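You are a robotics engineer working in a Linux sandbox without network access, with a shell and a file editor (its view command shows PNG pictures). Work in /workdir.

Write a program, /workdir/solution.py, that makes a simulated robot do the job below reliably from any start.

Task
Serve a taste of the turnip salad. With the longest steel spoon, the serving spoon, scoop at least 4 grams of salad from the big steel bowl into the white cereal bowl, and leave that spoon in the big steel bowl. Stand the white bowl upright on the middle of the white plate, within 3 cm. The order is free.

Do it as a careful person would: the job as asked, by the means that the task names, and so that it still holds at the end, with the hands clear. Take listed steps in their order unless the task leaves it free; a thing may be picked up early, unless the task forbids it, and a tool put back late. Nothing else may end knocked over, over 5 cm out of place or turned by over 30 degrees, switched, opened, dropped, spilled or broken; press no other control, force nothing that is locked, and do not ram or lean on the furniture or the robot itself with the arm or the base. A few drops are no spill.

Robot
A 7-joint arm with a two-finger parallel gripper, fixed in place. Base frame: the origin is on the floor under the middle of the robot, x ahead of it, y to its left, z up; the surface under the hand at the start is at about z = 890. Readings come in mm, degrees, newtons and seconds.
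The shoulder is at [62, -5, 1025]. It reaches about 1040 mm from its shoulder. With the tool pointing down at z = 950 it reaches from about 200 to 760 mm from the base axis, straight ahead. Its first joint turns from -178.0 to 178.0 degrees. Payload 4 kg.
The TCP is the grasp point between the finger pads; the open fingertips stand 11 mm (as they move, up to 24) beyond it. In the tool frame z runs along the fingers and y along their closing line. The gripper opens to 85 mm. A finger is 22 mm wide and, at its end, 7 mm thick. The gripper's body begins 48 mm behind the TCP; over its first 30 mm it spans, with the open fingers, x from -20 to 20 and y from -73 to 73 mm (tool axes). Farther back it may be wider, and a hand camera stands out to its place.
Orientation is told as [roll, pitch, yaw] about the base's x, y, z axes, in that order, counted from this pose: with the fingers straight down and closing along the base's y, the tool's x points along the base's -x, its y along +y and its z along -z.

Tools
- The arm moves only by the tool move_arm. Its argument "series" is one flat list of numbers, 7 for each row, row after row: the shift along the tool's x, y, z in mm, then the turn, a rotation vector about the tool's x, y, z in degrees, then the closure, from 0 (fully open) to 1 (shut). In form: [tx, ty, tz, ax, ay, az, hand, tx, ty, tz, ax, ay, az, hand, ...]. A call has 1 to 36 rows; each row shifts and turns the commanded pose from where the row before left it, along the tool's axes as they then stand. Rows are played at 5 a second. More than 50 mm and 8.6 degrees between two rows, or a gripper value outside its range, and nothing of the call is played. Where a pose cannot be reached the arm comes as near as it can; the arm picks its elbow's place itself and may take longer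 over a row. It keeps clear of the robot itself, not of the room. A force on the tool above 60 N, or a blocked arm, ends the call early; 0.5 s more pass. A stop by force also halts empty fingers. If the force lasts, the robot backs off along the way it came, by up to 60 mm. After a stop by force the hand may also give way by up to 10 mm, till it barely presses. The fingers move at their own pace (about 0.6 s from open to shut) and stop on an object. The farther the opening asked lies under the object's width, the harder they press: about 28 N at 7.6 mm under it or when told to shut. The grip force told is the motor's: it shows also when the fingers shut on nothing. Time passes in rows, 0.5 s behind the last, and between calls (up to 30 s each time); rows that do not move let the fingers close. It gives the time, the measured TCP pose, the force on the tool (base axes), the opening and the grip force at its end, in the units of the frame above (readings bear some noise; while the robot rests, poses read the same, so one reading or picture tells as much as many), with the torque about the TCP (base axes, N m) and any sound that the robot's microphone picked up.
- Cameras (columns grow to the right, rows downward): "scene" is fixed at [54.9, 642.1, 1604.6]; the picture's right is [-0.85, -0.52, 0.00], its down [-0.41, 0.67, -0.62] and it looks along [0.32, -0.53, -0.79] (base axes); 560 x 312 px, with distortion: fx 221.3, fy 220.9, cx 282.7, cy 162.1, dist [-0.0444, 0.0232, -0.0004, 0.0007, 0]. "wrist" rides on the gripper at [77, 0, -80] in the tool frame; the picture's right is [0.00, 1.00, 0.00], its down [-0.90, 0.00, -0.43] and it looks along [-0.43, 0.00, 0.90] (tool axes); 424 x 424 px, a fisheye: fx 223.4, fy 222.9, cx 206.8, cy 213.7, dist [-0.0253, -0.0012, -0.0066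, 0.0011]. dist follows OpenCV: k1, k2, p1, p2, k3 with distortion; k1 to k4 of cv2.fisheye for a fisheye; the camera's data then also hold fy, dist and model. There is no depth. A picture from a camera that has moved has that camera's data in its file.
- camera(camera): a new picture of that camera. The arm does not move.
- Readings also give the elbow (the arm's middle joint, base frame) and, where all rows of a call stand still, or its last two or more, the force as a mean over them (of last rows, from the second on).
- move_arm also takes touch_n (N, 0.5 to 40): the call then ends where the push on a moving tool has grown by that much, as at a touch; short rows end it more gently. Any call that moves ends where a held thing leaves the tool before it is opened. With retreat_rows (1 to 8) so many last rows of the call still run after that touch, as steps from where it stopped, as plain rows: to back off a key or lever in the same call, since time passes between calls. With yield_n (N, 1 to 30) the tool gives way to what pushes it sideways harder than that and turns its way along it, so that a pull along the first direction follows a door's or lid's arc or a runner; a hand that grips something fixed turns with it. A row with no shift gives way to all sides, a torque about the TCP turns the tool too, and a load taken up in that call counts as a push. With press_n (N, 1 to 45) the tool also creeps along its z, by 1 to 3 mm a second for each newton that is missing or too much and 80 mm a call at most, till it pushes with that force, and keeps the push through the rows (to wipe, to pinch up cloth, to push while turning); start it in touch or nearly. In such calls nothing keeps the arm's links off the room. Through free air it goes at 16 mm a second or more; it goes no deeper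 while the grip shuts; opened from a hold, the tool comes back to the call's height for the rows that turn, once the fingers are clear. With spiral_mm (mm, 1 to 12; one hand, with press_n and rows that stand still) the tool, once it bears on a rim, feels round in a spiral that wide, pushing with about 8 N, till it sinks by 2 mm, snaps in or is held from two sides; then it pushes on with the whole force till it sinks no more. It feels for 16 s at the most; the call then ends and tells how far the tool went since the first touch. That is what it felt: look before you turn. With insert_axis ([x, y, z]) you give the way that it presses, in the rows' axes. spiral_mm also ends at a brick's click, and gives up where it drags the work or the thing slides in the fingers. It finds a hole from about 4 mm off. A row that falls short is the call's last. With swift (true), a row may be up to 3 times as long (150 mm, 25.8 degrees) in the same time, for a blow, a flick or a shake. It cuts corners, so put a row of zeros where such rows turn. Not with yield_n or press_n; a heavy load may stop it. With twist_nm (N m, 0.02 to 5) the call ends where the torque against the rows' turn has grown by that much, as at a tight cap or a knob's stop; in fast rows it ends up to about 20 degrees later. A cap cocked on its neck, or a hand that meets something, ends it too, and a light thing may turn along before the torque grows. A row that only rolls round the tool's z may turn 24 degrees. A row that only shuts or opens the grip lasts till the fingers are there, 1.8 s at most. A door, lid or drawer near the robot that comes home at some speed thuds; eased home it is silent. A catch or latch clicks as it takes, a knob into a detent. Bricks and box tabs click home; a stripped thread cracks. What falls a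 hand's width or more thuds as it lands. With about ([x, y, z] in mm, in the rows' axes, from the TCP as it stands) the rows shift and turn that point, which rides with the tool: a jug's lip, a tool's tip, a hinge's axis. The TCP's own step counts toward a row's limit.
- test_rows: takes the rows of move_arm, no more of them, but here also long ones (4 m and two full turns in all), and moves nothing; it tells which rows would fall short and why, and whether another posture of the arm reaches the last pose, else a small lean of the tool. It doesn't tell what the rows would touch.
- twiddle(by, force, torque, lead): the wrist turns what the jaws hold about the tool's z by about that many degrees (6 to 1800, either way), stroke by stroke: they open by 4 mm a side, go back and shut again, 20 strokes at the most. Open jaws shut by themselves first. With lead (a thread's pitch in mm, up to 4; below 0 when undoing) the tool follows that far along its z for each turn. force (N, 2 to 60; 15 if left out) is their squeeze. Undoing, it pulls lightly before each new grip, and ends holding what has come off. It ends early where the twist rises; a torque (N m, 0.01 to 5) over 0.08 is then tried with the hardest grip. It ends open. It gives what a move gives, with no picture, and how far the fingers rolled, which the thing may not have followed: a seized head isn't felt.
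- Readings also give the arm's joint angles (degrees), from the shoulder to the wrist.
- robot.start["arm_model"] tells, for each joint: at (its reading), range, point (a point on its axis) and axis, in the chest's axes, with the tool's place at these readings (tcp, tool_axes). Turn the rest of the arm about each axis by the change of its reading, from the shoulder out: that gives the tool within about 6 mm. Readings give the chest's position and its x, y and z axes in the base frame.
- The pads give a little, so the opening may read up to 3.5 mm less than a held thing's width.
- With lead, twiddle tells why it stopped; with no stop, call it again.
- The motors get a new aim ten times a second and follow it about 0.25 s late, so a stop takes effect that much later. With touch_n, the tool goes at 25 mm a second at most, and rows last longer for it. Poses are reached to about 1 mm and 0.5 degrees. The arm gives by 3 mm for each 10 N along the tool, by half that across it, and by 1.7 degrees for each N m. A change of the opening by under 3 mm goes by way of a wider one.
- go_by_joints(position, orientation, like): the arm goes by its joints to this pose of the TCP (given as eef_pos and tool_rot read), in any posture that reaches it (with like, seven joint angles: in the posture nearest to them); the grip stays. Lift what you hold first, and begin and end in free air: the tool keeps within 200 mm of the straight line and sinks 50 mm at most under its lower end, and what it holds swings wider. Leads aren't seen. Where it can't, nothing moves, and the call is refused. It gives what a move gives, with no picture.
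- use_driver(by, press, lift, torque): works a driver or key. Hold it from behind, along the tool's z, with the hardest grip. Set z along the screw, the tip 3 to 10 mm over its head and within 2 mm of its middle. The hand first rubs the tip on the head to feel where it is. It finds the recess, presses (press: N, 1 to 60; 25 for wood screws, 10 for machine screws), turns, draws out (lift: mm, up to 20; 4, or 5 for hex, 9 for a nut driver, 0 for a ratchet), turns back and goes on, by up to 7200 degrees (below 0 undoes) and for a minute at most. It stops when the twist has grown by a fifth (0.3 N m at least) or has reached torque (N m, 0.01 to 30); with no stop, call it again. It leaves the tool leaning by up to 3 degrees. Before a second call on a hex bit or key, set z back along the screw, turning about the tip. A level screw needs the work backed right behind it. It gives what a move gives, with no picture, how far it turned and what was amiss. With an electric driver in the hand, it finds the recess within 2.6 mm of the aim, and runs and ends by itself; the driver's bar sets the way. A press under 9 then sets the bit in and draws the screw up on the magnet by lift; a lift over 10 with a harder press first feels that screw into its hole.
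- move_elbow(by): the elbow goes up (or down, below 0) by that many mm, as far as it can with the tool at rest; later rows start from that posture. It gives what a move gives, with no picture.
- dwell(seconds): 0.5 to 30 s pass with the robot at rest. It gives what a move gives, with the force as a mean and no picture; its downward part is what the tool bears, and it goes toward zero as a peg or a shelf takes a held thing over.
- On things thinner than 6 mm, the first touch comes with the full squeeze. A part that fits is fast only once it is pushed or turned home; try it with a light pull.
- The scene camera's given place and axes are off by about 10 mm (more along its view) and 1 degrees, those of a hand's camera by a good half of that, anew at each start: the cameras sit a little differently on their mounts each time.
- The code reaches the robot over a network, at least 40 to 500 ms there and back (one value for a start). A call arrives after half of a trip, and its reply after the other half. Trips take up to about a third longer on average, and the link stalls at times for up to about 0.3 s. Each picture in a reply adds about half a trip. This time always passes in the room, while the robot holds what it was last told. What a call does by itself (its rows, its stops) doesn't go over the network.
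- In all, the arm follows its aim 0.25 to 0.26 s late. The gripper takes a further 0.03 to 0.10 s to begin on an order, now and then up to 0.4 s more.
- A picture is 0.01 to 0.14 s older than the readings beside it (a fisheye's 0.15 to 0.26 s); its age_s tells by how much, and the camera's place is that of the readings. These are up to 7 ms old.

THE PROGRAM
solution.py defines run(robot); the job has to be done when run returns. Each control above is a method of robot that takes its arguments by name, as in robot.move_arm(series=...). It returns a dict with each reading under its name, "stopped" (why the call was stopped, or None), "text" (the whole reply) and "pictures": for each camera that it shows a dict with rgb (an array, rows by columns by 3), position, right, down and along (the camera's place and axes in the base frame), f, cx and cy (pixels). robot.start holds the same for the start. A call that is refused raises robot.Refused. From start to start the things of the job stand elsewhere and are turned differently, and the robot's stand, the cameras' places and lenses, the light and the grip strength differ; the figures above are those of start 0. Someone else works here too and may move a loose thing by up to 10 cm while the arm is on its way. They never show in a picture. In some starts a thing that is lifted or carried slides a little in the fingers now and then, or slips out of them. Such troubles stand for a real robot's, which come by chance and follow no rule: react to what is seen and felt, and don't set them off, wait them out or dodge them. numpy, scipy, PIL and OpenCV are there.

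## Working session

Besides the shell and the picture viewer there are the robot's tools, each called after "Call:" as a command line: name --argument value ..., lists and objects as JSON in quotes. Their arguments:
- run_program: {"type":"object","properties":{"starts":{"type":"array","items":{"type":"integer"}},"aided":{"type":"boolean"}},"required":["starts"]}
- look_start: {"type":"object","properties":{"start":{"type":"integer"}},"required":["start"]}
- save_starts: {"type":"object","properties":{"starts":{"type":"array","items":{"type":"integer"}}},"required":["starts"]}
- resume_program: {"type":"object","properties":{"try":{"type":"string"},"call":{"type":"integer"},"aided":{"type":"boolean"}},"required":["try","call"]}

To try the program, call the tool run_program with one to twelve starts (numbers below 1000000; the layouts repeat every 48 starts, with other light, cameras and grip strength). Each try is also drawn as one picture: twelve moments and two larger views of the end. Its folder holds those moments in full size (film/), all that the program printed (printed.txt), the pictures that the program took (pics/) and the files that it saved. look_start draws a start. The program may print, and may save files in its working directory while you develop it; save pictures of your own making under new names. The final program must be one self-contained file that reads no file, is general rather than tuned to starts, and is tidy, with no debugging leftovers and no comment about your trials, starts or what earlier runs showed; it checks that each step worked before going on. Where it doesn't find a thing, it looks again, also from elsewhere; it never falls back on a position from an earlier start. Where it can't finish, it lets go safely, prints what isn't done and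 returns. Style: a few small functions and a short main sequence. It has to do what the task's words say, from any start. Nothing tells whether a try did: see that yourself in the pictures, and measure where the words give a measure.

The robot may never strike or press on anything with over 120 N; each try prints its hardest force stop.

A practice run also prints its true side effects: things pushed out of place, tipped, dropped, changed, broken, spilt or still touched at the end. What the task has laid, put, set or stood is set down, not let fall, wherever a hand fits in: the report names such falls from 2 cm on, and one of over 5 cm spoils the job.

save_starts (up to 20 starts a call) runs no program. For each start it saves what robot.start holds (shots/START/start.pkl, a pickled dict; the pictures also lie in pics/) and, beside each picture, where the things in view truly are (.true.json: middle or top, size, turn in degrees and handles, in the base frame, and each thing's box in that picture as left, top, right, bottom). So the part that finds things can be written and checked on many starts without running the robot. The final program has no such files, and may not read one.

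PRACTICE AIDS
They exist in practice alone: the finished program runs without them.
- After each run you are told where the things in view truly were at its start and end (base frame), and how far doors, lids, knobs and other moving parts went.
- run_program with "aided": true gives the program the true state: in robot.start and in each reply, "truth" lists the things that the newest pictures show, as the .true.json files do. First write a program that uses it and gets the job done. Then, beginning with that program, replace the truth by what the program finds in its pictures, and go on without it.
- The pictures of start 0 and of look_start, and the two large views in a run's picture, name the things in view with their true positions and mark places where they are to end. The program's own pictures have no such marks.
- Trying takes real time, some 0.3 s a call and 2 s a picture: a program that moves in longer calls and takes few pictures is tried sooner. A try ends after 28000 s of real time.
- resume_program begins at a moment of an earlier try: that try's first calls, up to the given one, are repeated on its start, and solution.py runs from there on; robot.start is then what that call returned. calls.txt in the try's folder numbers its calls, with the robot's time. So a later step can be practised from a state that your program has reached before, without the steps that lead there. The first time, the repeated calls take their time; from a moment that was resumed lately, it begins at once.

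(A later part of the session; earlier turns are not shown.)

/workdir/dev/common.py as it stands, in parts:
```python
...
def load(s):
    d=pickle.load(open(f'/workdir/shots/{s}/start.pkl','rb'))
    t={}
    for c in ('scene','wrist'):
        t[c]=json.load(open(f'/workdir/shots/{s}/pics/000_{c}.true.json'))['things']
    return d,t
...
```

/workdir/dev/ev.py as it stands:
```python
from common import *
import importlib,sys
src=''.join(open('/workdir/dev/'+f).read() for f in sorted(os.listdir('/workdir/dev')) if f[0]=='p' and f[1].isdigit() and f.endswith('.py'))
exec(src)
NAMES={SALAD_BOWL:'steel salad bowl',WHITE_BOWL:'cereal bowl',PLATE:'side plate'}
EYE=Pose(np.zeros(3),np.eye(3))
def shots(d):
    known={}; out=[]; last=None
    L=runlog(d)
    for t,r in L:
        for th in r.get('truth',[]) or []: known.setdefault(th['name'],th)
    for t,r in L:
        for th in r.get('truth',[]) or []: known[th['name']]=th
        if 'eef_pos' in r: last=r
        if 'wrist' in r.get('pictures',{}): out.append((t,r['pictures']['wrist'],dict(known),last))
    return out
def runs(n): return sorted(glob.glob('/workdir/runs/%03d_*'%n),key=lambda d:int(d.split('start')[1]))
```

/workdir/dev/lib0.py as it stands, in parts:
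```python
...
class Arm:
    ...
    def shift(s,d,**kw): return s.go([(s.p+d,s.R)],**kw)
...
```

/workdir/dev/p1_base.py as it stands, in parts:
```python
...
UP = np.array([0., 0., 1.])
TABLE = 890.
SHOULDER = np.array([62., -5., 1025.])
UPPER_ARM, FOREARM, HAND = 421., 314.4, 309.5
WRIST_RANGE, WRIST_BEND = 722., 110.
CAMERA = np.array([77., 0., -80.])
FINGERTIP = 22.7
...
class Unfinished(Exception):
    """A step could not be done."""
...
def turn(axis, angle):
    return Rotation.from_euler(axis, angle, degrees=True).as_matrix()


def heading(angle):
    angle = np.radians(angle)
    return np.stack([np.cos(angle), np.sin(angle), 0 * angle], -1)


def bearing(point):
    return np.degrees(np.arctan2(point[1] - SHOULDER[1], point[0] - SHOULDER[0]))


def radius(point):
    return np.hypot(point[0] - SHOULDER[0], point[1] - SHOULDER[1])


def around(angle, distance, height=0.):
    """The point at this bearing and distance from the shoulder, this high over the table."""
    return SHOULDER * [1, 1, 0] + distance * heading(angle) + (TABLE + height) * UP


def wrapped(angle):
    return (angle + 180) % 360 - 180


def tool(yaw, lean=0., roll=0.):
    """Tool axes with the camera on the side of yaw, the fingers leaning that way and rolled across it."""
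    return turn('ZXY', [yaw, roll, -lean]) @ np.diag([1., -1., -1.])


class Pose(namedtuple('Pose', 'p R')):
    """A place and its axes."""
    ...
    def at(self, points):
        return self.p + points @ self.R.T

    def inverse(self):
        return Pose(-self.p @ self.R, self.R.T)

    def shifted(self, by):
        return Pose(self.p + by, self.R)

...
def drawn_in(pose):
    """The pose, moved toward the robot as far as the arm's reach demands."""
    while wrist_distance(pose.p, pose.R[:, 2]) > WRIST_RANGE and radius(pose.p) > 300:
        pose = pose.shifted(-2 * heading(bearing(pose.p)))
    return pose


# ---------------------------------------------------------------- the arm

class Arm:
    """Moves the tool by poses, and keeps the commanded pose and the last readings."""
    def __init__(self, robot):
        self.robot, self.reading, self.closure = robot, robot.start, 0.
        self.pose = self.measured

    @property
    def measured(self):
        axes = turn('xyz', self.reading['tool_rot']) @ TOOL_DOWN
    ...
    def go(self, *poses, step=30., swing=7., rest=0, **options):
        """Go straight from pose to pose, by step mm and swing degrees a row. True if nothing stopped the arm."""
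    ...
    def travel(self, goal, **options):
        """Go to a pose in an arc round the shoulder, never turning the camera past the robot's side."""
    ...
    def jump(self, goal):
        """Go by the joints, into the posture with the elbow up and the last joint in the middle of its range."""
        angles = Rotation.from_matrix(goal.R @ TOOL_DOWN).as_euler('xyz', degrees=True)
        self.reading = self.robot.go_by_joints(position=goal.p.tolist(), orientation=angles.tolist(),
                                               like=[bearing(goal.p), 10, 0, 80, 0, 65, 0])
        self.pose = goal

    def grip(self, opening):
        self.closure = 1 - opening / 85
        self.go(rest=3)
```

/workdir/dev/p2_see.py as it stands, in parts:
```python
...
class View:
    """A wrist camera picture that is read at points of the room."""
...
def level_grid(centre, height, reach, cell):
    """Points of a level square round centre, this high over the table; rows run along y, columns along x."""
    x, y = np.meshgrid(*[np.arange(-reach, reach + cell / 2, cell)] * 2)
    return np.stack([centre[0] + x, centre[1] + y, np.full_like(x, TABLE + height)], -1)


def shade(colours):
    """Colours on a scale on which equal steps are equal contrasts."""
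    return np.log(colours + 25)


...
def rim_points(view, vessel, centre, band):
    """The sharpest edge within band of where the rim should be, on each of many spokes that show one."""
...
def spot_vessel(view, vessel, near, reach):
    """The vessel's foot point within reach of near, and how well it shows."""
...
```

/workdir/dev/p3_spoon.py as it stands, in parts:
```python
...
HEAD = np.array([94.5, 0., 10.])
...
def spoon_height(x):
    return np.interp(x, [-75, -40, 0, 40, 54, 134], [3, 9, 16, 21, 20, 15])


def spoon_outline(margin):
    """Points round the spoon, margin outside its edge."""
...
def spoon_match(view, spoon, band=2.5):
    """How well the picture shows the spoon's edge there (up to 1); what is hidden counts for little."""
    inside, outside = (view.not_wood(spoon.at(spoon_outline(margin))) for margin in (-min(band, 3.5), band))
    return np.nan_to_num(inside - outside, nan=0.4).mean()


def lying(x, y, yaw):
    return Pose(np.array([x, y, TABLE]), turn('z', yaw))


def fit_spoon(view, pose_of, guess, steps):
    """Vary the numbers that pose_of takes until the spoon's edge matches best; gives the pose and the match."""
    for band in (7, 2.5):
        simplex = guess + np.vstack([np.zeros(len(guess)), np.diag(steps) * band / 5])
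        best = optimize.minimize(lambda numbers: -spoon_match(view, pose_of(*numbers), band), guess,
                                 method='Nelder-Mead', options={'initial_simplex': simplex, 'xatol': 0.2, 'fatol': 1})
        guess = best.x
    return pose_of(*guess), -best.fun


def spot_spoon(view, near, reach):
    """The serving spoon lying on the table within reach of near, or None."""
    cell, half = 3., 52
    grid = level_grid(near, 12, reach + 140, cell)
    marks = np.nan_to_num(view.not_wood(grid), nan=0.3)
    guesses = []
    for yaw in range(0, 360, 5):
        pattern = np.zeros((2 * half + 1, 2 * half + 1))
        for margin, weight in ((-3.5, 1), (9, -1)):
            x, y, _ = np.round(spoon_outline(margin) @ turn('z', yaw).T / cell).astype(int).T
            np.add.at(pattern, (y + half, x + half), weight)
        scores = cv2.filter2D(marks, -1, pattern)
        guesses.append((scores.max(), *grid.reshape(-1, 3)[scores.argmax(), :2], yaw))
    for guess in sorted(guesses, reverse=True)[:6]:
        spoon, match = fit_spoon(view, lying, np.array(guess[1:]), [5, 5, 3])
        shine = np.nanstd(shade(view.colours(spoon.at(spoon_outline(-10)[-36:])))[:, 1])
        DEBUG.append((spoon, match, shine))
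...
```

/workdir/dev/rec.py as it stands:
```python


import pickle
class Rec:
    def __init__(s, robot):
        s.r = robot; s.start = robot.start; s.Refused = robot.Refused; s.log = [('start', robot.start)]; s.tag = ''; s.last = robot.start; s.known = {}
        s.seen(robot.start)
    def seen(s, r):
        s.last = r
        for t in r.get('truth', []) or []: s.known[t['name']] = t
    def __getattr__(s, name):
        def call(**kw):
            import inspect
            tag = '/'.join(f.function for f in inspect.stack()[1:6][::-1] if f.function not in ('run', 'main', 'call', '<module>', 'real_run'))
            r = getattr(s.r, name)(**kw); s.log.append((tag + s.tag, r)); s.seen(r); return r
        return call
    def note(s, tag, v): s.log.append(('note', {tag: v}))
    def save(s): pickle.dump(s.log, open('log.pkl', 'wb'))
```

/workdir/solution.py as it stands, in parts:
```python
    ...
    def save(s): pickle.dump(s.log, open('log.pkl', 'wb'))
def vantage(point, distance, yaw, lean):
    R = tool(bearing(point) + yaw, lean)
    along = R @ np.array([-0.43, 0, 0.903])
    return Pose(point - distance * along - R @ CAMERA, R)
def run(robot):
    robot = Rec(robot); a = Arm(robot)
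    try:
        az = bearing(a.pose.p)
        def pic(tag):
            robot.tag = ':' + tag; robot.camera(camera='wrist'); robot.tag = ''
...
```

View /workdir/dev/out/a.png

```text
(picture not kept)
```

```bash
cd /workdir/dev; ls; cat p2_see.py | sed -n 1,200p
```

```text
cal10.pkl
common.py
e1.py
e2.py
e3.py
e4.py
e5.py
ev.py
lib0.py
out
p1_base.py
p2_see.py
p3_spoon.py
rec.py
show.py
t1.py
t2.py
t3.py
t4.py
t5.py
t6.py
top.py


# ---------------------------------------------------------------- pictures

class View:
    """A wrist camera picture that is read at points of the room."""

    def __init__(self, picture, mount, hand_open):
        self.picture, self.hand_open = picture, hand_open
        axes = np.column_stack([picture[name] for name in ('right', 'down', 'along')])
        self.told = Pose(np.array(picture['position'], float), axes)
        self.pose = self.told @ mount
        self.rgb = cv2.GaussianBlur(picture['rgb'].astype(np.float32), (0, 0), 0.7)
        warm = self.rgb[(self.rgb[..., 0] > 80) & (self.rgb[..., 2] < 0.8 * self.rgb[..., 0])]
        self.wood = np.median(warm, axis=0) if len(warm) else np.array([210., 165., 115.])

    def colours(self, points):
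        """The colours at these points; NaN outside the picture and behind the hand."""
        lens = self.picture
        x, y, z = np.moveaxis(self.pose.inverse().at(points), -1, 0)
        off_axis = np.hypot(x, y) + 1e-9
        angle = np.arctan2(off_axis, z)
        scale = angle * np.polyval([*lens['dist'][::-1], 1], angle ** 2) / off_axis
        u, v = lens['f'] * x * scale, lens['fy'] * y * scale
        clear = (v < 18) | (self.hand_open & (np.abs(u) < 55) & (v < 125))
        where = [np.where(clear & (angle < 1.04), v + lens['cy'], -1), u + lens['cx']]
        return np.stack([ndimage.map_coordinates(self.rgb[..., c], where, order=1, cval=np.nan) for c in range(3)], -1)

    def greyness(self, colours):
        """0 for the wood of the table, in shade or glare, and 1 for what is white, grey or black."""
        red, blue = colours[..., 0], colours[..., 2]
        pale = ((blue + 8) / (red + 8) - self.wood[2] / self.wood[0]) / 0.25
        cold = (0.75 - (red - blue) / (self.wood[0] - self.wood[2])) / 0.4
        return np.clip(np.minimum(pale, cold), 0, 1)

    def not_wood(self, points):
        colours = self.colours(points)
        return np.maximum(self.greyness(colours), np.clip((0.6 - colours[..., 0] / self.wood[0]) / 0.2, 0, 1))


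def level_grid(centre, height, reach, cell):
    """Points of a level square round centre, this high over the table; rows run along y, columns along x."""
    x, y = np.meshgrid(*[np.arange(-reach, reach + cell / 2, cell)] * 2)
    return np.stack([centre[0] + x, centre[1] + y, np.full_like(x, TABLE + height)], -1)


def shade(colours):
    """Colours on a scale on which equal steps are equal contrasts."""
    return np.log(colours + 25)


# ---------------------------------------------------------------- bowls and plate

# edge: how red, green and blue change outward over the rim. slant: how far from the side its near rim still shows.
Vessel = namedtuple('Vessel', 'name radius height edge slant')
SALAD_BOWL = Vessel('steel bowl', 113., 126., (-1, 0, 1), 0.3)
WHITE_BOWL = Vessel('white bowl', 75.2, 68., (0.5, 0, -1), 0.25)
PLATE = Vessel('plate', 100.6, 20., (0.5, 0, -1), 1.2)


def vessel_scores(view, vessel, centre, reach):
    """Places round centre, and for each how much it looks like the vessel's middle (0 to 1), by rim and filling."""
    cell = 3.
    grid = level_grid(centre, vessel.height, reach + vessel.radius, cell)
    colours = view.colours(grid)
    down, across = np.gradient(shade(colours), axis=(0, 1))
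    edges = np.nan_to_num(((across + 1j * down) ** 2).sum(-1))
    edges /= np.abs(edges) + 0.05 ** 2
    span = np.arange(-vessel.radius // cell - 3, vessel.radius // cell + 5) * cell
    spokes = span + 1j * span[:, None]
    ring = np.exp(-((np.abs(spokes) - vessel.radius) / 3.5) ** 2 + 2j * np.angle(spokes))
    ring /= np.abs(ring).sum()
    rim = cv2.filter2D(edges.real, -1, ring.real) + cv2.filter2D(edges.imag, -1, ring.imag)
    if vessel is SALAD_BOWL:
        filling = (ndimage.uniform_filter(np.abs(edges), 5) > 0.6) & (view.greyness(colours) < 0.6)
    else:
        filling = (view.greyness(colours) > 0.5) & (colours[..., 2] > 0.85 * view.wood[2])
    disc = np.abs(spokes) < 0.85 * vessel.radius
    return grid, rim * np.minimum(1, 1.6 * cv2.filter2D(filling.astype(float), -1, disc / disc.sum()))


def rim_points(view, vessel, centre, band):
    """The sharpest edge within band of where the rim should be, on each of many spokes that show one."""
    spokes = heading(np.arange(0., 360., 4.))
    radii = vessel.radius + np.arange(-band, band + 0.1, 0.4)
    middle = np.array([*centre[:2], TABLE + vessel.height])
    sharpness = np.gradient(shade(view.colours(middle + spokes[:, None] * radii[:, None])) @ vessel.edge, axis=1)
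    eye = view.pose.p - middle
    clear = (sharpness.max(axis=1) > 0.005) & (spokes @ eye - vessel.radius < vessel.slant * eye[2])
    return middle + spokes[clear] * radii[sharpness[clear].argmax(axis=1), None]


def spot_vessel(view, vessel, near, reach):
    """The vessel's foot point within reach of near, and how well it shows."""
    grid, scores = vessel_scores(view, vessel, near, reach)
    centre = grid.reshape(-1, 3)[scores.argmax()]
    points = rim_points(view, vessel, centre, 7)[:, :2]
    if len(points) > 20:
        centre = optimize.least_squares(lambda c: np.linalg.norm(points - c, axis=1) - vessel.radius,
                                        centre[:2], loss='cauchy').x
    return np.array([*centre[:2], TABLE]), scores.max()
```

```bash
cd /workdir/dev; python - <<'E'
s=open('p2_see.py').read()
a=s.index("    def greyness"); b=s.index("def level_grid")
s=s[:a]+'''    def paleness(self, colours):
        """0 for the hue of the table's wood, 1 for white or grey."""
        return ((colours[..., 2] + 8) / (colours[..., 0] + 8) - self.wood[2] / self.wood[0]) / 0.25

    def not_wood(self, points):
        """0 where the table shows, also in shade or glare, and 1 where something grey or dark does."""
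        colours = self.colours(points)
        cold = (0.75 - (colours[..., 0] - colours[..., 2]) / (self.wood[0] - self.wood[2])) / 0.4
        dark = (0.6 - colours[..., 0] / self.wood[0]) / 0.2
        return np.clip(np.maximum(np.minimum(self.paleness(colours), cold), dark), 0, 1)


'''+s[b:]
s=s.replace('view.greyness','view.paleness')
s+='''

def fit_mount(views, places):
    """How the camera sits off its told pose, from the white rims in several views, and the misfit that is left."""
    vessels, sightings = (WHITE_BOWL, PLATE), []
    for view in views:
        for index, vessel in enumerate(vessels):
            centre, score = spot_vessel(view, vessel, places[vessel], 40)
            if score > vessel.sure:
                sightings.append((view.told, index, view.pose.inverse().at(rim_points(view, vessel, centre, 8))))

    def mount_of(numbers):
        return Pose(numbers[:3], Rotation.from_rotvec(numbers[3:6], degrees=True).as_matrix())

    def misfits(numbers):
        for told, index, rays in sightings:
            camera, vessel = told @ mount_of(numbers), vessels[index]
            rays = rays @ camera.R.T
            points = camera.p + rays * (TABLE + vessel.height - camera.p[2]) / rays[:, 2:]
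            centre = places[vessel][:2] + numbers[6 + 2 * index:8 + 2 * index]
            yield np.linalg.norm(points[:, :2] - centre, axis=1) - vessel.radius

    spread = np.repeat([6., 0.5, 100.], [3, 3, 4])
    best = optimize.least_squares(lambda numbers: np.concatenate([*misfits(numbers), numbers / spread]),
                                  np.zeros(10), loss='soft_l1').x
    if sum(index == 0 for _, index, _ in sightings) < len(views):
        return mount_of(best), np.inf
    return mount_of(best), max(np.median(np.abs(part)) for part in misfits(best))
'''
s=s.replace("""# edge: how red, green and blue change outward over the rim. slant: how far from the side its near rim still shows.
Vessel = namedtuple('Vessel', 'name radius height edge slant')
SALAD_BOWL = Vessel('steel bowl', 113., 126., (-1, 0, 1), 0.3)
WHITE_BOWL = Vessel('white bowl', 75.2, 68., (0.5, 0, -1), 0.25)
PLATE = Vessel('plate', 100.6, 20., (0.5, 0, -1), 1.2)
""","""# edge: how red, green and blue change outward over the rim; slant: from how far aside the near rim still shows;
# sure: the score from which it counts as seen.
Vessel = namedtuple('Vessel', 'name radius height edge slant sure')
SALAD_BOWL = Vessel('steel bowl', 113., 126., (-1, 0, 1), 0.3, 0.3)
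WHITE_BOWL = Vessel('white bowl', 75.2, 68., (0.5, 0, -1), 0.25, 0.58)
PLATE = Vessel('plate', 100.6, 20., (0.5, 0, -1), 1.2, 0.55)
""")
open('p2_see.py','w').write(s)
s=open('p3_spoon.py').read()
s=s[:s.index("    for guess in sorted(guesses")]+'''    fits = [fit_spoon(view, lying, guess[1:], [5, 5, 3]) for guess in sorted(guesses, reverse=True)[:5]]
    spoon = max(fits, key=lambda fit: spoon_match(view, fit))
    shine = np.std(np.nan_to_num(shade(view.colours(spoon.at(spoon_outline(-12)[-36:]))[:, 2]), nan=5))
    return spoon if edge_share(view, spoon) > 0.72 and shine > 0.08 else None


def clearance_map(view, spoon):
    """Points of the table round the spoon, and how far each is from any other thing, edge or hidden part."""
    cell = 2.
    grid = level_grid(spoon.p, 25, 400, cell)
    green = np.nan_to_num(shade(view.colours(grid))[..., 1])
    glass_rims = np.abs(green - ndimage.median_filter(green, 7)) > 0.04
    taken = glass_rims | ~(view.not_wood(grid) < 0.7)
    rays = grid - view.pose.p
    x, y, _ = np.moveaxis(spoon.inverse().at(grid + rays * 13 / -rays[..., 2:]), -1, 0)
    taken &= ~((np.abs(x) < 150) & (np.abs(y) < 24) | (np.hypot(x - HEAD[0], y) < 56))
    labels, _ = ndimage.label(taken, np.ones((3, 3)))
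    taken &= np.bincount(labels.ravel())[labels] > 9
    return grid, cell * ndimage.distance_transform_edt(~taken)


# ---------------------------------------------------------------- ways to hold the spoon

BALANCE = 15.
LIFT = 65.
# side: 0 with the camera toward the head, 180 toward the handle's end.
Grip = namedtuple('Grip', 'side lean roll')
GRIPS = [Grip(side, lean, roll) for side in (0, 180) for lean in range(0, 56, 5) for roll in range(-33, 34, 3)]


def can_scoop(grip):
    return grip.side == 0 and 25 <= grip.lean <= 50 and abs(grip.roll) <= 6


def grip_pose(grip, opening):
    """The tool in the spoon's frame, astride the handle at its balance, the lowest fingertip on the table."""
    axes = tool(*grip)
    lowest = 11 * abs(axes[2, 0]) + (opening / 2 + 7) * abs(axes[2, 1])
    depth = (spoon_height(BALANCE) - lowest) / -axes[2, 2]
    return Pose(np.array([BALANCE, 0, spoon_height(BALANCE)]) + (depth - FINGERTIP) * axes[:, 2], axes)


def reachable_grips(places, yaws):
    """For spoons lying at these places and yaws, which of the grips the arm can take and lift."""
    wrists = np.array([pose.p - HAND * pose.R[:, 2] for pose in (grip_pose(grip, 20) for grip in GRIPS)])
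    turned = wrapped(yaws - bearing(places.T))[:, None]
    level = np.abs(radius(places.T)[:, None] + np.exp(1j * np.radians(turned)) * (wrists[:, 0] + 1j * wrists[:, 1]))
    near = np.hypot(level, wrists[:, 2] + TABLE + LIFT - SHOULDER[2]) < WRIST_RANGE
    return near & (np.abs(wrapped(turned + [grip.side for grip in GRIPS])) < 132)


def grip_costs(places, yaws):
    """How awkward each grip is for each of these spoons; one that cannot scoop means another step."""
    own = np.array([3 * abs(grip.roll) + 0.3 * abs(grip.lean - 35) if can_scoop(grip) else
                    60 + 1.5 * abs(grip.roll) + 0.2 * grip.lean for grip in GRIPS])
    to_turn = 0.5 * np.abs(wrapped(yaws - bearing(places.T)))[:, None] * (own >= 60)
    return np.where(reachable_grips(places, yaws), own + to_turn, np.inf)


def plan_turn(spoon, grid, clearance):
    """The best way to lay the spoon elsewhere for a better grip: the grip, the place and the grip as it lands."""
    spots = grid[::8, ::8][clearance[::8, ::8] > 50] * [1, 1, 0] + TABLE * UP
    places, yaws = np.repeat(spots, 45, axis=0), np.tile(np.arange(0., 360., 8.), len(spots))
    spare = np.full(len(yaws), 25.)
    for along, needed in ((HEAD[0], 58), (BALANCE, 78), (-65, 35), (-130, 25)):
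        x, y, _ = ((places + along * heading(yaws) - grid[0, 0]) / (grid[0, 1, 0] - grid[0, 0, 0])).T
        spare = np.minimum(spare, ndimage.map_coordinates(clearance, [y, x], order=0) - needed)
    places, yaws, spare = places[spare > 0], yaws[spare > 0], spare[spare > 0]
    there = grip_costs(places, yaws)
    worth = there.min(axis=1) + 0.03 * np.linalg.norm(places - spoon.p, axis=1) - 0.5 * spare
    here = grip_costs(spoon.p[None], np.array([yaw_of(spoon)]))[0]
    plans = []
    for index, landing in enumerate(GRIPS):
        options = np.where(np.isfinite(there[:, index]), worth, np.inf)
        for grip in (landing._replace(roll=landing.roll + more) for more in range(-24, 25, 3)):
            if len(options) and abs(landing.roll) <= 24 and grip in GRIPS:
                cost = here[GRIPS.index(grip)] + options.min() + 0.5 * abs(grip.roll - landing.roll)
                plans.append((cost, grip, options.argmin(), landing))
    cost, grip, best, landing = min(plans, default=(np.inf,) * 4)
    if np.isinf(cost):
        raise Unfinished('there is no free place to turn the spoon')
    return grip, lying(*places[best, :2], yaws[best]), landing
'''
s=s.replace('''def lying(x, y, yaw):
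    return Pose(np.array([x, y, TABLE]), turn('z', yaw))
''','''def edge_share(view, spoon):
    """The share of the spoon's edge that shows clearly, of what is in view."""
    inside, outside = (view.not_wood(spoon.at(spoon_outline(margin))) for margin in (-3.5, 4.5))
    return np.sum((inside - outside > 0.3) & (outside < 0.5)) / max(np.isfinite(inside + outside).sum(), 35)


def lying(x, y, yaw):
    return Pose(np.array([x, y, TABLE]), turn('z', yaw))


def yaw_of(pose):
    return np.degrees(np.arctan2(pose.R[1, 0], pose.R[0, 0]))
''').replace("gives the pose and the match.","gives the pose.").replace("return pose_of(*guess), -best.fun","return pose_of(*guess)")
open('p3_spoon.py','w').write(s)
E
cat > t7.py <<'E'
from ev import *
import time
for s in range(48):
    d,t=load(s); K={th['name']:th for c in t for th in t[c]}
    ref=next(n for n in ('black spatula','measuring tablespoon','measuring teaspoon') if n in K)
    r0={'black spatula':(678,108,6),'measuring tablespoon':(582,213,38),'measuring teaspoon':(709,198,15)}[ref]
    F=lying(*K[ref]['centre'][:2],K[ref]['yaw'])@lying(*r0).inverse()
    if 'serving spoon' not in K: print(s,'-'); continue
    sp=lying(*K['serving spoon']['centre'][:2],K['serving spoon']['yaw']); line='%2d'%s; t0=time.time()
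    for k in range(4):
        c=grip_costs(sp.p[None],np.array([yaw_of(sp)]))[0]; g=GRIPS[c.argmin()]
        line+=' (r%.0f y%.0f)'%(radius(sp.p),wrapped(yaw_of(sp)-bearing(sp.p)))
        if can_scoop(g): line+=' SCOOP %d %d'%g[1:]; break
        grid_=level_grid(sp.p,25,400,2.); q=F.inverse().at(grid_); x,y=q[...,0],q[...,1]
        taken=(y>700)|(abs(x-860)<40)&(abs(y-340)<55)|(y<240)|(x>1130)
        for c0 in ((503,420),(514,523),(599,311)): taken|=np.hypot(x-c0[0],y-c0[1])<46
        taken|=radius(np.moveaxis(grid_,-1,0))<560
        try: g,sp,l=plan_turn(sp,grid_,2*ndimage.distance_transform_edt(~taken))
        except Unfinished: line+=' NONE'; break
        line+=' %d/%d/%d>%d'%(*g,l.roll)
    if k: print(line,round(time.time()-t0,1))
E
python t7.py
```

```text
 1 (r823 y-146) 180/30/0>21 (r725 y80) SCOOP 35 -6 0.6
 2 (r805 y129) 180/30/6>24 (r715 y75) SCOOP 40 0 0.5Traceback (most recent call last):
  File "/workdir/dev/t7.py", line 5, in <module>
    ref=next(n for n in ('black spatula','measuring tablespoon','measuring teaspoon') if n in K)
StopIteration
```

```bash
cd /workdir/dev; sed -i "s/    ref=next(n for n in ('black spatula','measuring tablespoon','measuring teaspoon') if n in K)/    ref=next((n for n in ('black spatula','measuring tablespoon','measuring teaspoon') if n in K),None)\n    if not ref: print(s,'?'); continue/" t7.py; python t7.py
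```

```text
 1 (r823 y-146) 180/30/0>21 (r725 y80) SCOOP 35 -6 0.6
 2 (r805 y129) 180/30/6>24 (r715 y75) SCOOP 40 0 0.5
3 ?
4 ?
 5 (r767 y-164) 180/15/0>18 (r713 y65) SCOOP 35 0 0.5
 6 (r833 y-118) 180/20/-21>-21 (r735 y-79) SCOOP 45 6 0.5
 7 (r827 y-118) 180/25/-18>-18 (r708 y-76) SCOOP 35 0 0.4
 8 (r815 y-104) 0/5/27>24 (r763 y-38) SCOOP 35 0 0.4
10 (r838 y142) 180/35/3>24 (r710 y76) SCOOP 35 0 0.5
11 ?
12 ?
13 ?
15 ?
16 ?
19 ?
20 ?
21 (r844 y159) 180/25/12>24 (r719 y71) SCOOP 35 0 0.4
23 ?
24 (r819 y-140) 180/35/0>24 (r712 y75) SCOOP 35 0 0.5
25 ?
26 (r774 y140) 180/25/0>12 (r690 y79) SCOOP 35 0 0.5
27 ?
28 ?
29 ?
30 ?
31 (r841 y172) 180/30/0>24 (r712 y71) SCOOP 35 0 0.5
32 ?
33 ?
36 (r773 y132) 180/30/0>24 (r715 y74) SCOOP 35 0 0.5
37 (r879 y-141) 180/25/-24>-24 (r721 y-70) SCOOP 35 0 0.4
38 ?
40 (r902 y-120) 180/30/-30>-24 (r718 y-75) SCOOP 40 0 0.4
41 (r821 y-136) 180/45/0>0 (r776 y-117) 180/45/0>18 (r653 y75) SCOOP 35 0 0.8
42 (r795 y-143) 180/25/0>0 (r662 y89) SCOOP 35 0 0.4
44 (r823 y164) 180/25/0>21 (r717 y74) SCOOP 35 0 0.5
45 (r860 y136) 180/30/15>24 (r719 y75) SCOOP 40 0 0.4
46 (r837 y-133) 180/45/0>18 (r692 y83) SCOOP 40 0 0.4
47 (r795 y-118) 180/25/-12>-18 (r711 y-76) SCOOP 35 0 0.5
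```

```bash
cd /workdir/dev; python - <<'E'
s=open('p1_base.py').read()
s=s.replace('''        self.pose = self.measured

    @property
    def measured''','''        self.pose, self.mount = self.measured, Pose(np.zeros(3), np.eye(3))

    @property
    def measured''')
s=s.replace('''    def grip(self, opening):
        self.closure = 1 - opening / 85
        self.go(rest=3)
''','''    def shift(self, by, **options):
        return self.go(self.pose.shifted(by), **options)

    def grip(self, opening):
        self.closure = 1 - opening / 85
        self.go(rest=3)

    def load(self):
        """The weight on the tool, in newtons."""
        self.reading = self.robot.dwell(seconds=1.)
        return -self.reading['mean force'][2]

    def look(self, pose=None):
        """A wrist picture from this pose, or from where the tool is, taken at rest."""
        if pose:
            self.travel(pose)
        self.go(rest=1)
        return View(self.robot.camera(camera='wrist')['pictures']['wrist'], self.mount, self.opening > 80)
''')
s=s.replace('''

# ---------------------------------------------------------------- the arm''','''

def vantage(point, distance, yaw, lean):
    """The tool pose whose camera has this point in the middle of the part of its picture that the hand leaves."""
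    axes = tool(bearing(point) + yaw, lean)
    return drawn_in(Pose(point - distance * axes[:, 2] - axes @ CAMERA, axes))


# ---------------------------------------------------------------- the arm''')
open('p1_base.py','w').write(s)
E
cat > p4_steps.py <<'E'


# ---------------------------------------------------------------- finding things

def overview(angle):
    return Pose(around(angle, 335, 320), tool(angle, 10))


def get_ready(arm):
    """Turn the camera to the outside, where the last joint has room both ways."""
    start = bearing(arm.pose.p)
    for angle in (start, 0.7 * start, 0.4 * start, start + 20, start - 20):
        try:
            return arm.jump(overview(angle))
        except arm.robot.Refused:
            continue
    raise Unfinished('the arm finds no way into its working posture')


def survey(arm):
    """Where the two bowls and the plate stand. Looks on from each one found, and then to either side."""
    places, scores, visited = {}, {vessel: vessel.sure for vessel in (SALAD_BOWL, WHITE_BOWL, PLATE)}, []
    first = bearing(arm.pose.p)
    while True:
        found = [bearing(place) for place in places.values()]
        middle = np.mean(found or [first])
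        further = [] if len(places) == 3 else [middle + side for side in (0, 30, -30, 55, -55)]
        angle = next((a for a in found + further if all(abs(a - b) > 14 for b in visited)), None)
        if angle is None:
            break
        visited.append(angle)
        view = arm.look(overview(angle))
        for vessel in scores:
            place, score = spot_vessel(view, vessel, view.pose.p, 420)
            if score > scores[vessel]:
                places[vessel], scores[vessel] = place, score
    if len(places) < 3:
        raise Unfinished('not found: ' + ', '.join(vessel.name for vessel in scores if vessel not in places))
    return places


def rim_of(places, vessel):
    return places[vessel] + vessel.height * UP


def calibrate(arm, places):
    """Learn how the camera sits on the hand, by looking at the white bowl from three sides."""
    for _ in range(3):
        locate(arm, places, WHITE_BOWL)
        views = [arm.look(vantage(rim_of(places, WHITE_BOWL), distance, yaw, 0))
                 for distance, yaw in ((200, -80), (320, 45), (200, 85))]
        mount, misfit = fit_mount(views, places)
        note('calib', mount=mount, misfit=misfit)
        if misfit < 1.3:
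            arm.mount = mount
            return
    raise Unfinished('the camera could not be calibrated')


def recheck(view, places, vessel, least=0.4):
    """Correct the vessel's place from a view of it. Gives how far it was off, or None if it does not show."""
    place, score = spot_vessel(view, vessel, places[vessel], 120)
    note('recheck', vessel=vessel.name, place=place, score=score)
    if score < min(least, vessel.sure):
        return None
    moved, places[vessel] = np.linalg.norm(place - places[vessel]), place
    return moved


def locate(arm, places, vessel):
    """Look at a vessel from right above it, with the hand empty; search again if it is not there."""
    for _ in range(4):
        yaw, lean = (-60, 0) if radius(places[vessel]) < 450 else (0, 8)
        moved = recheck(arm.look(vantage(rim_of(places, vessel), 290, yaw, lean)), places, vessel, vessel.sure)
        if moved is None:
            places.update(survey(arm))
        elif moved < 25:
            return
    raise Unfinished(f'the {vessel.name} is lost from view')


def find_spoon(arm, places, near):
    """The serving spoon on the table. Looks where it was last seen, if anywhere, and then all over."""
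    middle = np.mean([bearing(place) for place in places.values()])
    spots = [around(middle + side, distance) for distance, side in
             ((790, 0), (790, 22), (790, -22), (560, 0), (560, 30), (560, -30), (380, 20), (380, -20))]
    for spot in ([] if near is None else [near]) + spots:
        spoon = spot_spoon(arm.look(vantage(spot, 390, 0, 20 if radius(spot) > 600 else 0)), spot, 230)
        if spoon:
            spoon = spot_spoon(arm.look(vantage(spoon.p, 300, 0, 20 if radius(spot) > 600 else 0)), spoon.p, 110)
        if spoon:
            note('spoon', spoon=spoon)
            return spoon
    raise Unfinished('the serving spoon is not to be found')


# ---------------------------------------------------------------- taking the spoon

def holds_spoon(arm):
    """Whether the fingers have the handle by its edges; on its flats, or empty, they close further."""
    return 6.5 < arm.opening < 13


def back_off(arm, opening):
    arm.grip(opening)
    arm.go(drawn_in(arm.pose.shifted(-30 * arm.pose.R[:, 2] + 40 * UP)))


def still_there(arm, spoon, within):
    """The spoon's pose from a close look, or None if it is not within this much of where it was."""
    view = arm.look()
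    seen = fit_spoon(view, lying, np.array([*spoon.p[:2], yaw_of(spoon)]), [4, 4, 2])
    off = np.linalg.norm(seen.at(spoon_outline(0)) - spoon.at(spoon_outline(0)), axis=1).mean()
    note('still', spoon=seen, off=off, share=edge_share(view, seen))
    return seen if off < within and edge_share(view, seen) > 0.7 else None


def pick_up(arm, spoon, grip):
    """Grip the spoon and lift it. Gives the spoon's pose in the tool's frame, or None with the hand clear."""
    astride = grip_pose(grip, 26)
    arm.grip(26)
    arm.travel((spoon @ astride).shifted(LIFT * UP))
    arm.go((spoon @ astride).shifted(32 * UP))
    spoon = still_there(arm, spoon, 20)
    if spoon:
        arm.go((spoon @ astride).shifted(26 * UP))
        arm.go((spoon @ astride).shifted(-7 * UP), step=2.5, touch_n=3)
        on_table = arm.measured.p[2] < (spoon @ astride).p[2] + 5
        arm.shift(2.5 * UP)
        spoon = still_there(arm, spoon, 7) if on_table else None
    if spoon:
        aside = spoon.R[:, 1] * (((spoon @ astride).p - arm.measured.p) @ spoon.R[:, 1])
        arm.shift(aside)
        arm.grip(0)
        held = arm.measured.inverse() @ spoon
        note('gripped')
        if holds_spoon(arm):
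            arm.shift(12 * UP, step=4, rest=2)
            note('lifted')
        if holds_spoon(arm):
            arm.go(drawn_in(arm.pose.shifted((LIFT - 12) * UP)), step=12)
            return held
        arm.go((spoon @ astride).shifted(3 * UP), step=3, touch_n=3)
    back_off(arm, 26)
    return None


def lay_elsewhere(arm, place, landing):
    """Carry the spoon just over the things on the table, and lay it down at this place."""
    down = place @ grip_pose(landing, 24)
    arm.travel(down.shifted(LIFT * UP), step=15, swing=4)
    note('turned')
    arm.go(down.shifted(25 * UP), step=12)
    arm.go(down.shifted(1.5 * UP), step=3, touch_n=3)
    note('landed')
    back_off(arm, 24)


def take_spoon(arm, places, near=None):
    """Get the spoon into a grip to scoop with, turning it on the table first if the arm cannot reach one."""
    for _ in range(10):
        arm.grip(85)
        spoon = find_spoon(arm, places, near)
        near = spoon.p
        grip = GRIPS[grip_costs(spoon.p[None], np.array([yaw_of(spoon)])).argmin()]
        if can_scoop(grip):
            note('grip', grip=grip)
            held = pick_up(arm, spoon, grip)
            if held:
                return held
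        else:
            view = arm.look(vantage(around(bearing(spoon.p), 750), 400, 0, 18))
            grip, place, landing = plan_turn(spoon, *clearance_map(view, spoon))
            note('plan', grip=grip, place=place, landing=landing)
            if pick_up(arm, spoon, grip):
                lay_elsewhere(arm, place, landing)
                near = place.p
    raise Unfinished('the serving spoon could not be gripped')


# ---------------------------------------------------------------- serving

# Paths of the spoon's tip: how far ahead of a bowl's middle, how high over the table, and the pitch, head down.
SCOOP = [(-25, 100, 55), (-5, 50, 52), (35, 42, 38), (70, 55, 26), (75, 95, 12), (60, 130, 0), (45, 185, -8)]
POUR = [(40, 105, -4), (20, 45, 30), (0, 30, 72)]
CARRY = (40, 185, -8)


def spoon_over(held, place, ahead, height, pitch, aside=0.):
    """The tool pose that has the spoon's tip at this point of a path at the bowl, its handle to the robot's left."""
    yaw = bearing(place) - 80
    axes = turn('ZY', [yaw, pitch])
    tip = place + ahead * heading(yaw) + aside * heading(yaw + 90) + height * UP
    return Pose(tip - axes @ TIP, axes) @ held.inverse()


def regauge(arm, view, held):
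    """The spoon's pose in the tool's frame after it may have slid and pivoted between the fingers."""
    pinch = np.array([BALANCE, 0, spoon_height(BALANCE)])

    def pose_of(slide, aside, pivot):
        axes = turn('y', pivot)
        return arm.measured @ held @ Pose(pinch - axes @ pinch + [slide, aside, 0], axes)

    spoon = fit_spoon(view, pose_of, np.zeros(3), [5, 2, 6])
    note('regauge', spoon=spoon, share=edge_share(view, spoon), was=arm.measured @ held)
    return arm.measured.inverse() @ spoon if edge_share(view, spoon) > 0.6 else held


def hover(arm, places, vessel, held):
    """Bring the spoon over a bowl, following the bowl if it stands elsewhere than it did."""
    for _ in range(4):
        arm.travel(spoon_over(held, places[vessel], *CARRY), step=18, swing=4)
        view = arm.look()
        moved = recheck(view, places, vessel)
        if moved is not None and moved < 15:
            return view
    raise Unfinished(f'the {vessel.name} is lost from view')


def salad_area(view, place):
    """How many square millimetres of the white bowl's inside the salad covers."""
    grid = level_grid(place, 12, 50, 1.)
    inside = np.linalg.norm(grid - place, axis=-1) < 50
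    return np.sum(inside & (view.paleness(view.colours(grid)) < 0.35))


def serve(arm, places):
    held = take_spoon(arm, places)
    held = regauge(arm, arm.look(), held)
    arm.go(drawn_in(arm.pose.shifted(125 * UP - 70 * heading(bearing(arm.pose.p)))), step=20)
    for _ in range(2):
        held = regauge(arm, hover(arm, places, SALAD_BOWL, held), held)
        arm.go(spoon_over(held, places[SALAD_BOWL], *SCOOP[0]), step=15, swing=5)
        arm.go(*[spoon_over(held, places[SALAD_BOWL], *point) for point in SCOOP[1:]], step=7, swing=3)
        regauge(arm, arm.look(), held)
        hover(arm, places, WHITE_BOWL, held)
        arm.go(*[spoon_over(held, places[WHITE_BOWL], *point) for point in POUR], step=10, swing=4, rest=3)
        note('poured')
        arm.go(*[spoon_over(held, places[WHITE_BOWL], *point) for point in ((10, 70, 40), (40, 110, 0), CARRY)],
               step=15, swing=6)
        view = arm.look(spoon_over(held, places[WHITE_BOWL], *CARRY, aside=65))
        note('area', area=salad_area(view, places[WHITE_BOWL]))
    held = regauge(arm, hover(arm, places, SALAD_BOWL, held), held)
    arm.go(spoon_over(held, places[SALAD_BOWL], 72, 92, 26), step=15, swing=5)
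    arm.go(spoon_over(held, places[SALAD_BOWL], 72, 45, 26), step=3, touch_n=1.5)
    note('laid')
    arm.grip(30)
    arm.look()
    arm.shift(-110 * arm.pose.R[:, 2])
    arm.grip(85)
    arm.look()


# ---------------------------------------------------------------- the white bowl

def rim_grip(place, yaw):
    """The tool pose that pinches the wall of the white bowl standing here, on the left of yaw."""
    axes = tool(bearing(place) + yaw, 0, -19)
    return Pose(place + 73 * heading(bearing(place) + yaw + 90) + 68 * UP + 10 * axes[:, 2], axes)


def stand_on_plate(arm, places):
    locate(arm, places, PLATE)
    for _ in range(4):
        arm.grip(85)
        locate(arm, places, WHITE_BOWL)
        arm.grip(42)
        pinch = rim_grip(places[WHITE_BOWL], 0)
        arm.travel(pinch.shifted(-100 * pinch.R[:, 2]))
        arm.go(pinch.shifted(-48 * pinch.R[:, 2]))
        moved = recheck(arm.look(), places, WHITE_BOWL)
        if moved is not None and moved < 8:
            arm.go(pinch, step=5, touch_n=6)
            moved = recheck(arm.look(), places, WHITE_BOWL)
            if moved is not None and moved < 8:
                break
        arm.go(pinch.shifted(-100 * pinch.R[:, 2]))
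    empty = arm.load()
    arm.grip(0)
    arm.shift(38 * UP, step=6)
    note('bowl up', load=arm.load() - empty)
    arm.look()
    yaw = np.interp(radius(places[PLATE]), [400, 600], [0, 80])
    arm.travel(rim_grip(places[PLATE], yaw).shifted(38 * UP), step=12, swing=3)
    note('bowl over', load=arm.load() - empty)
    recheck(arm.look(), places, PLATE, 0.3)
    arm.go(rim_grip(places[PLATE], yaw).shifted(38 * UP), step=8)
    arm.go(rim_grip(places[PLATE], yaw).shifted(-2 * UP), step=3, touch_n=3)
    note('bowl down', load=arm.load() - empty)
    arm.grip(42)
    arm.go(drawn_in(arm.pose.shifted(-70 * arm.pose.R[:, 2])), step=15)
    arm.grip(85)
    view = arm.look(vantage(rim_of(places, PLATE), 330, *((-60, 0) if radius(places[PLATE]) < 450 else (0, 8))))


def run(robot):
    arm = Arm(robot)
    get_ready(arm)
    places = survey(arm)
    note('survey', places={v.name: p for v, p in places.items()})
    calibrate(arm, places)
    serve(arm, places)
    stand_on_plate(arm, places)
E
cat > tail.py <<'E'


def note(tag, **kw):
    kw = {k: ((v.p, v.R) if isinstance(v, Pose) else tuple(v) if isinstance(v, tuple) else v) for k, v in kw.items()}
    REC.log.append(('note:' + tag, kw))
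real_run = run
def run(robot):
    global REC
    REC = Rec(robot)
    try: real_run(REC)
    finally: REC.save()
E
cat > build.sh <<'E'
cd /workdir/dev; cat p[0-9]_*.py rec.py tail.py > ../solution.py; cd ..; python -c "import solution"
E
sh build.sh
```

```text
(no output)
```

Call:
run_program --starts '[1,55,57]' --aided true

```text
start 1: the program ran to its end; ended at 478 s after 257 calls; force stops 0; side effects: none; picture: runs/011_start1/film.png
truly, at the start (base frame, mm): serving spoon middle [653.0, 568.0, 901.0], turned -102.0 degrees; steel salad bowl middle [318.0, 10.0, 953.0], turned -154.0 degrees; cereal bowl middle [272.0, 330.0, 924.0], turned -161.0 degrees; side plate middle [263.0, 618.0, 900.0], turned 18.0 degrees; measuring tablespoon middle [532.0, 263.0, 900.0], turned 38.0 degrees; small glass prep bowl middle [549.0, 361.0, 913.0], turned 170.0 degrees; black spatula middle [628.0, 158.0, 896.0], turned 6.0 degrees; measuring teaspoon middle [659.0, 248.0, 897.0], turned 15.0 degrees; small glass prep bowl middle [453.0, 470.0, 913.0], turned 90.0 degrees
truly, at the end (base frame, mm): serving spoon middle [649.0, 523.0, 901.0], turned 83.0 degrees; steel salad bowl middle [318.0, 10.0, 953.0], turned -154.0 degrees; cereal bowl middle [272.0, 330.0, 924.0], turned -161.0 degrees; side plate middle [263.0, 618.0, 900.0], turned 18.0 degrees; small glass prep bowl middle [453.0, 470.0, 913.0], turned 90.0 degrees; small glass prep bowl middle [464.0, 573.0, 913.0], turned 130.0 degrees; small glass prep bowl middle [549.0, 361.0, 913.0], turned 170.0 degrees

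start 55: the program crashed; ended at 156 s after 108 calls; force stops 0; side effects: serving spoon is still touched; picture: runs/011_start55/film.png
truly, at the start (base frame, mm): serving spoon middle [698.0, 524.0, 901.0], turned -78.0 degrees; steel salad bowl middle [368.0, 28.0, 953.0], turned 90.0 degrees; cereal bowl middle [275.0, 281.0, 924.0], turned 45.0 degrees; side plate middle [279.0, 623.0, 900.0], turned -92.0 degrees
truly, at the end (base frame, mm): serving spoon middle [349.0, 108.0, 1053.0], turned -75.0 degrees; steel salad bowl middle [368.0, 28.0, 953.0], turned 90.0 degrees; cereal bowl middle [275.0, 281.0, 924.0], turned 45.0 degrees; side plate middle [279.0, 623.0, 900.0], turned -92.0 degrees; measuring tablespoon middle [532.0, 213.0, 900.0], turned 38.0 degrees; small glass prep bowl middle [549.0, 311.0, 913.0], turned 170.0 degrees; black spatula middle [628.0, 108.0, 896.0], turned 6.0 degrees; measuring teaspoon middle [659.0, 198.0, 897.0], turned 15.0 degrees; small glass prep bowl middle [453.0, 420.0, 913.0], turned 90.0 degrees
Traceback (most recent call last):
  File "solution.py", line 777, in run
    try: real_run(REC)
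         ~~~~~~~~^^^^^
  File "solution.py", line 748, in run
    serve(arm, places)
    ~~~~~^^^^^^^^^^^^^
  File "solution.py", line 678, in serve
    held = regauge(arm, hover(arm, places, SALAD_BOWL, held), held)
                        ~~~~~^^^^^^^^^^^^^^^^^^^^^^^^^^^^^^^
  File "solution.py", line 663, in hover
    raise Unfinished(f'the {vessel.name} is lost from view')
<run_path>.Unfinished: the steel bowl is lost from view

start 57: the program crashed; ended at 91 s after 59 calls; force stops 0; side effects: serving spoon is still touched; picture: runs/011_start57/film.png
truly, at the start (base frame, mm): serving spoon middle [685.0, 458.0, 901.0], turned 100.0 degrees; steel salad bowl middle [368.0, 28.0, 953.0], turned 90.0 degrees; cereal bowl middle [264.0, 274.0, 924.0], turned 26.0 degrees; side plate middle [290.0, 540.0, 900.0], turned 90.0 degrees; measuring tablespoon middle [532.0, 213.0, 900.0], turned 38.0 degrees; black spatula middle [628.0, 108.0, 896.0], turned 6.0 degrees
truly, at the end (base frame, mm): serving spoon middle [343.0, 123.0, 1052.0], turned -73.0 degrees; steel salad bowl middle [368.0, 28.0, 953.0], turned 90.0 degrees; cereal bowl middle [264.0, 274.0, 924.0], turned 26.0 degrees; side plate middle [290.0, 540.0, 900.0], turned 90.0 degrees; measuring tablespoon middle [532.0, 213.0, 900.0], turned 38.0 degrees; small glass prep bowl middle [549.0, 311.0, 913.0], turned 170.0 degrees; black spatula middle [628.0, 108.0, 896.0], turned 6.0 degrees; measuring teaspoon middle [659.0, 198.0, 897.0], turned 15.0 degrees; small glass prep bowl middle [453.0, 420.0, 913.0], turned 90.0 degrees
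Traceback (most recent call last):
  File "solution.py", line 777, in run
    try: real_run(REC)
         ~~~~~~~~^^^^^
  File "solution.py", line 748, in run
    serve(arm, places)
    ~~~~~^^^^^^^^^^^^^
  File "solution.py", line 678, in serve
    held = regauge(arm, hover(arm, places, SALAD_BOWL, held), held)
                        ~~~~~^^^^^^^^^^^^^^^^^^^^^^^^^^^^^^^
  File "solution.py", line 663, in hover
    raise Unfinished(f'the {vessel.name} is lost from view')
<run_path>.Unfinished: the steel bowl is lost from view
```

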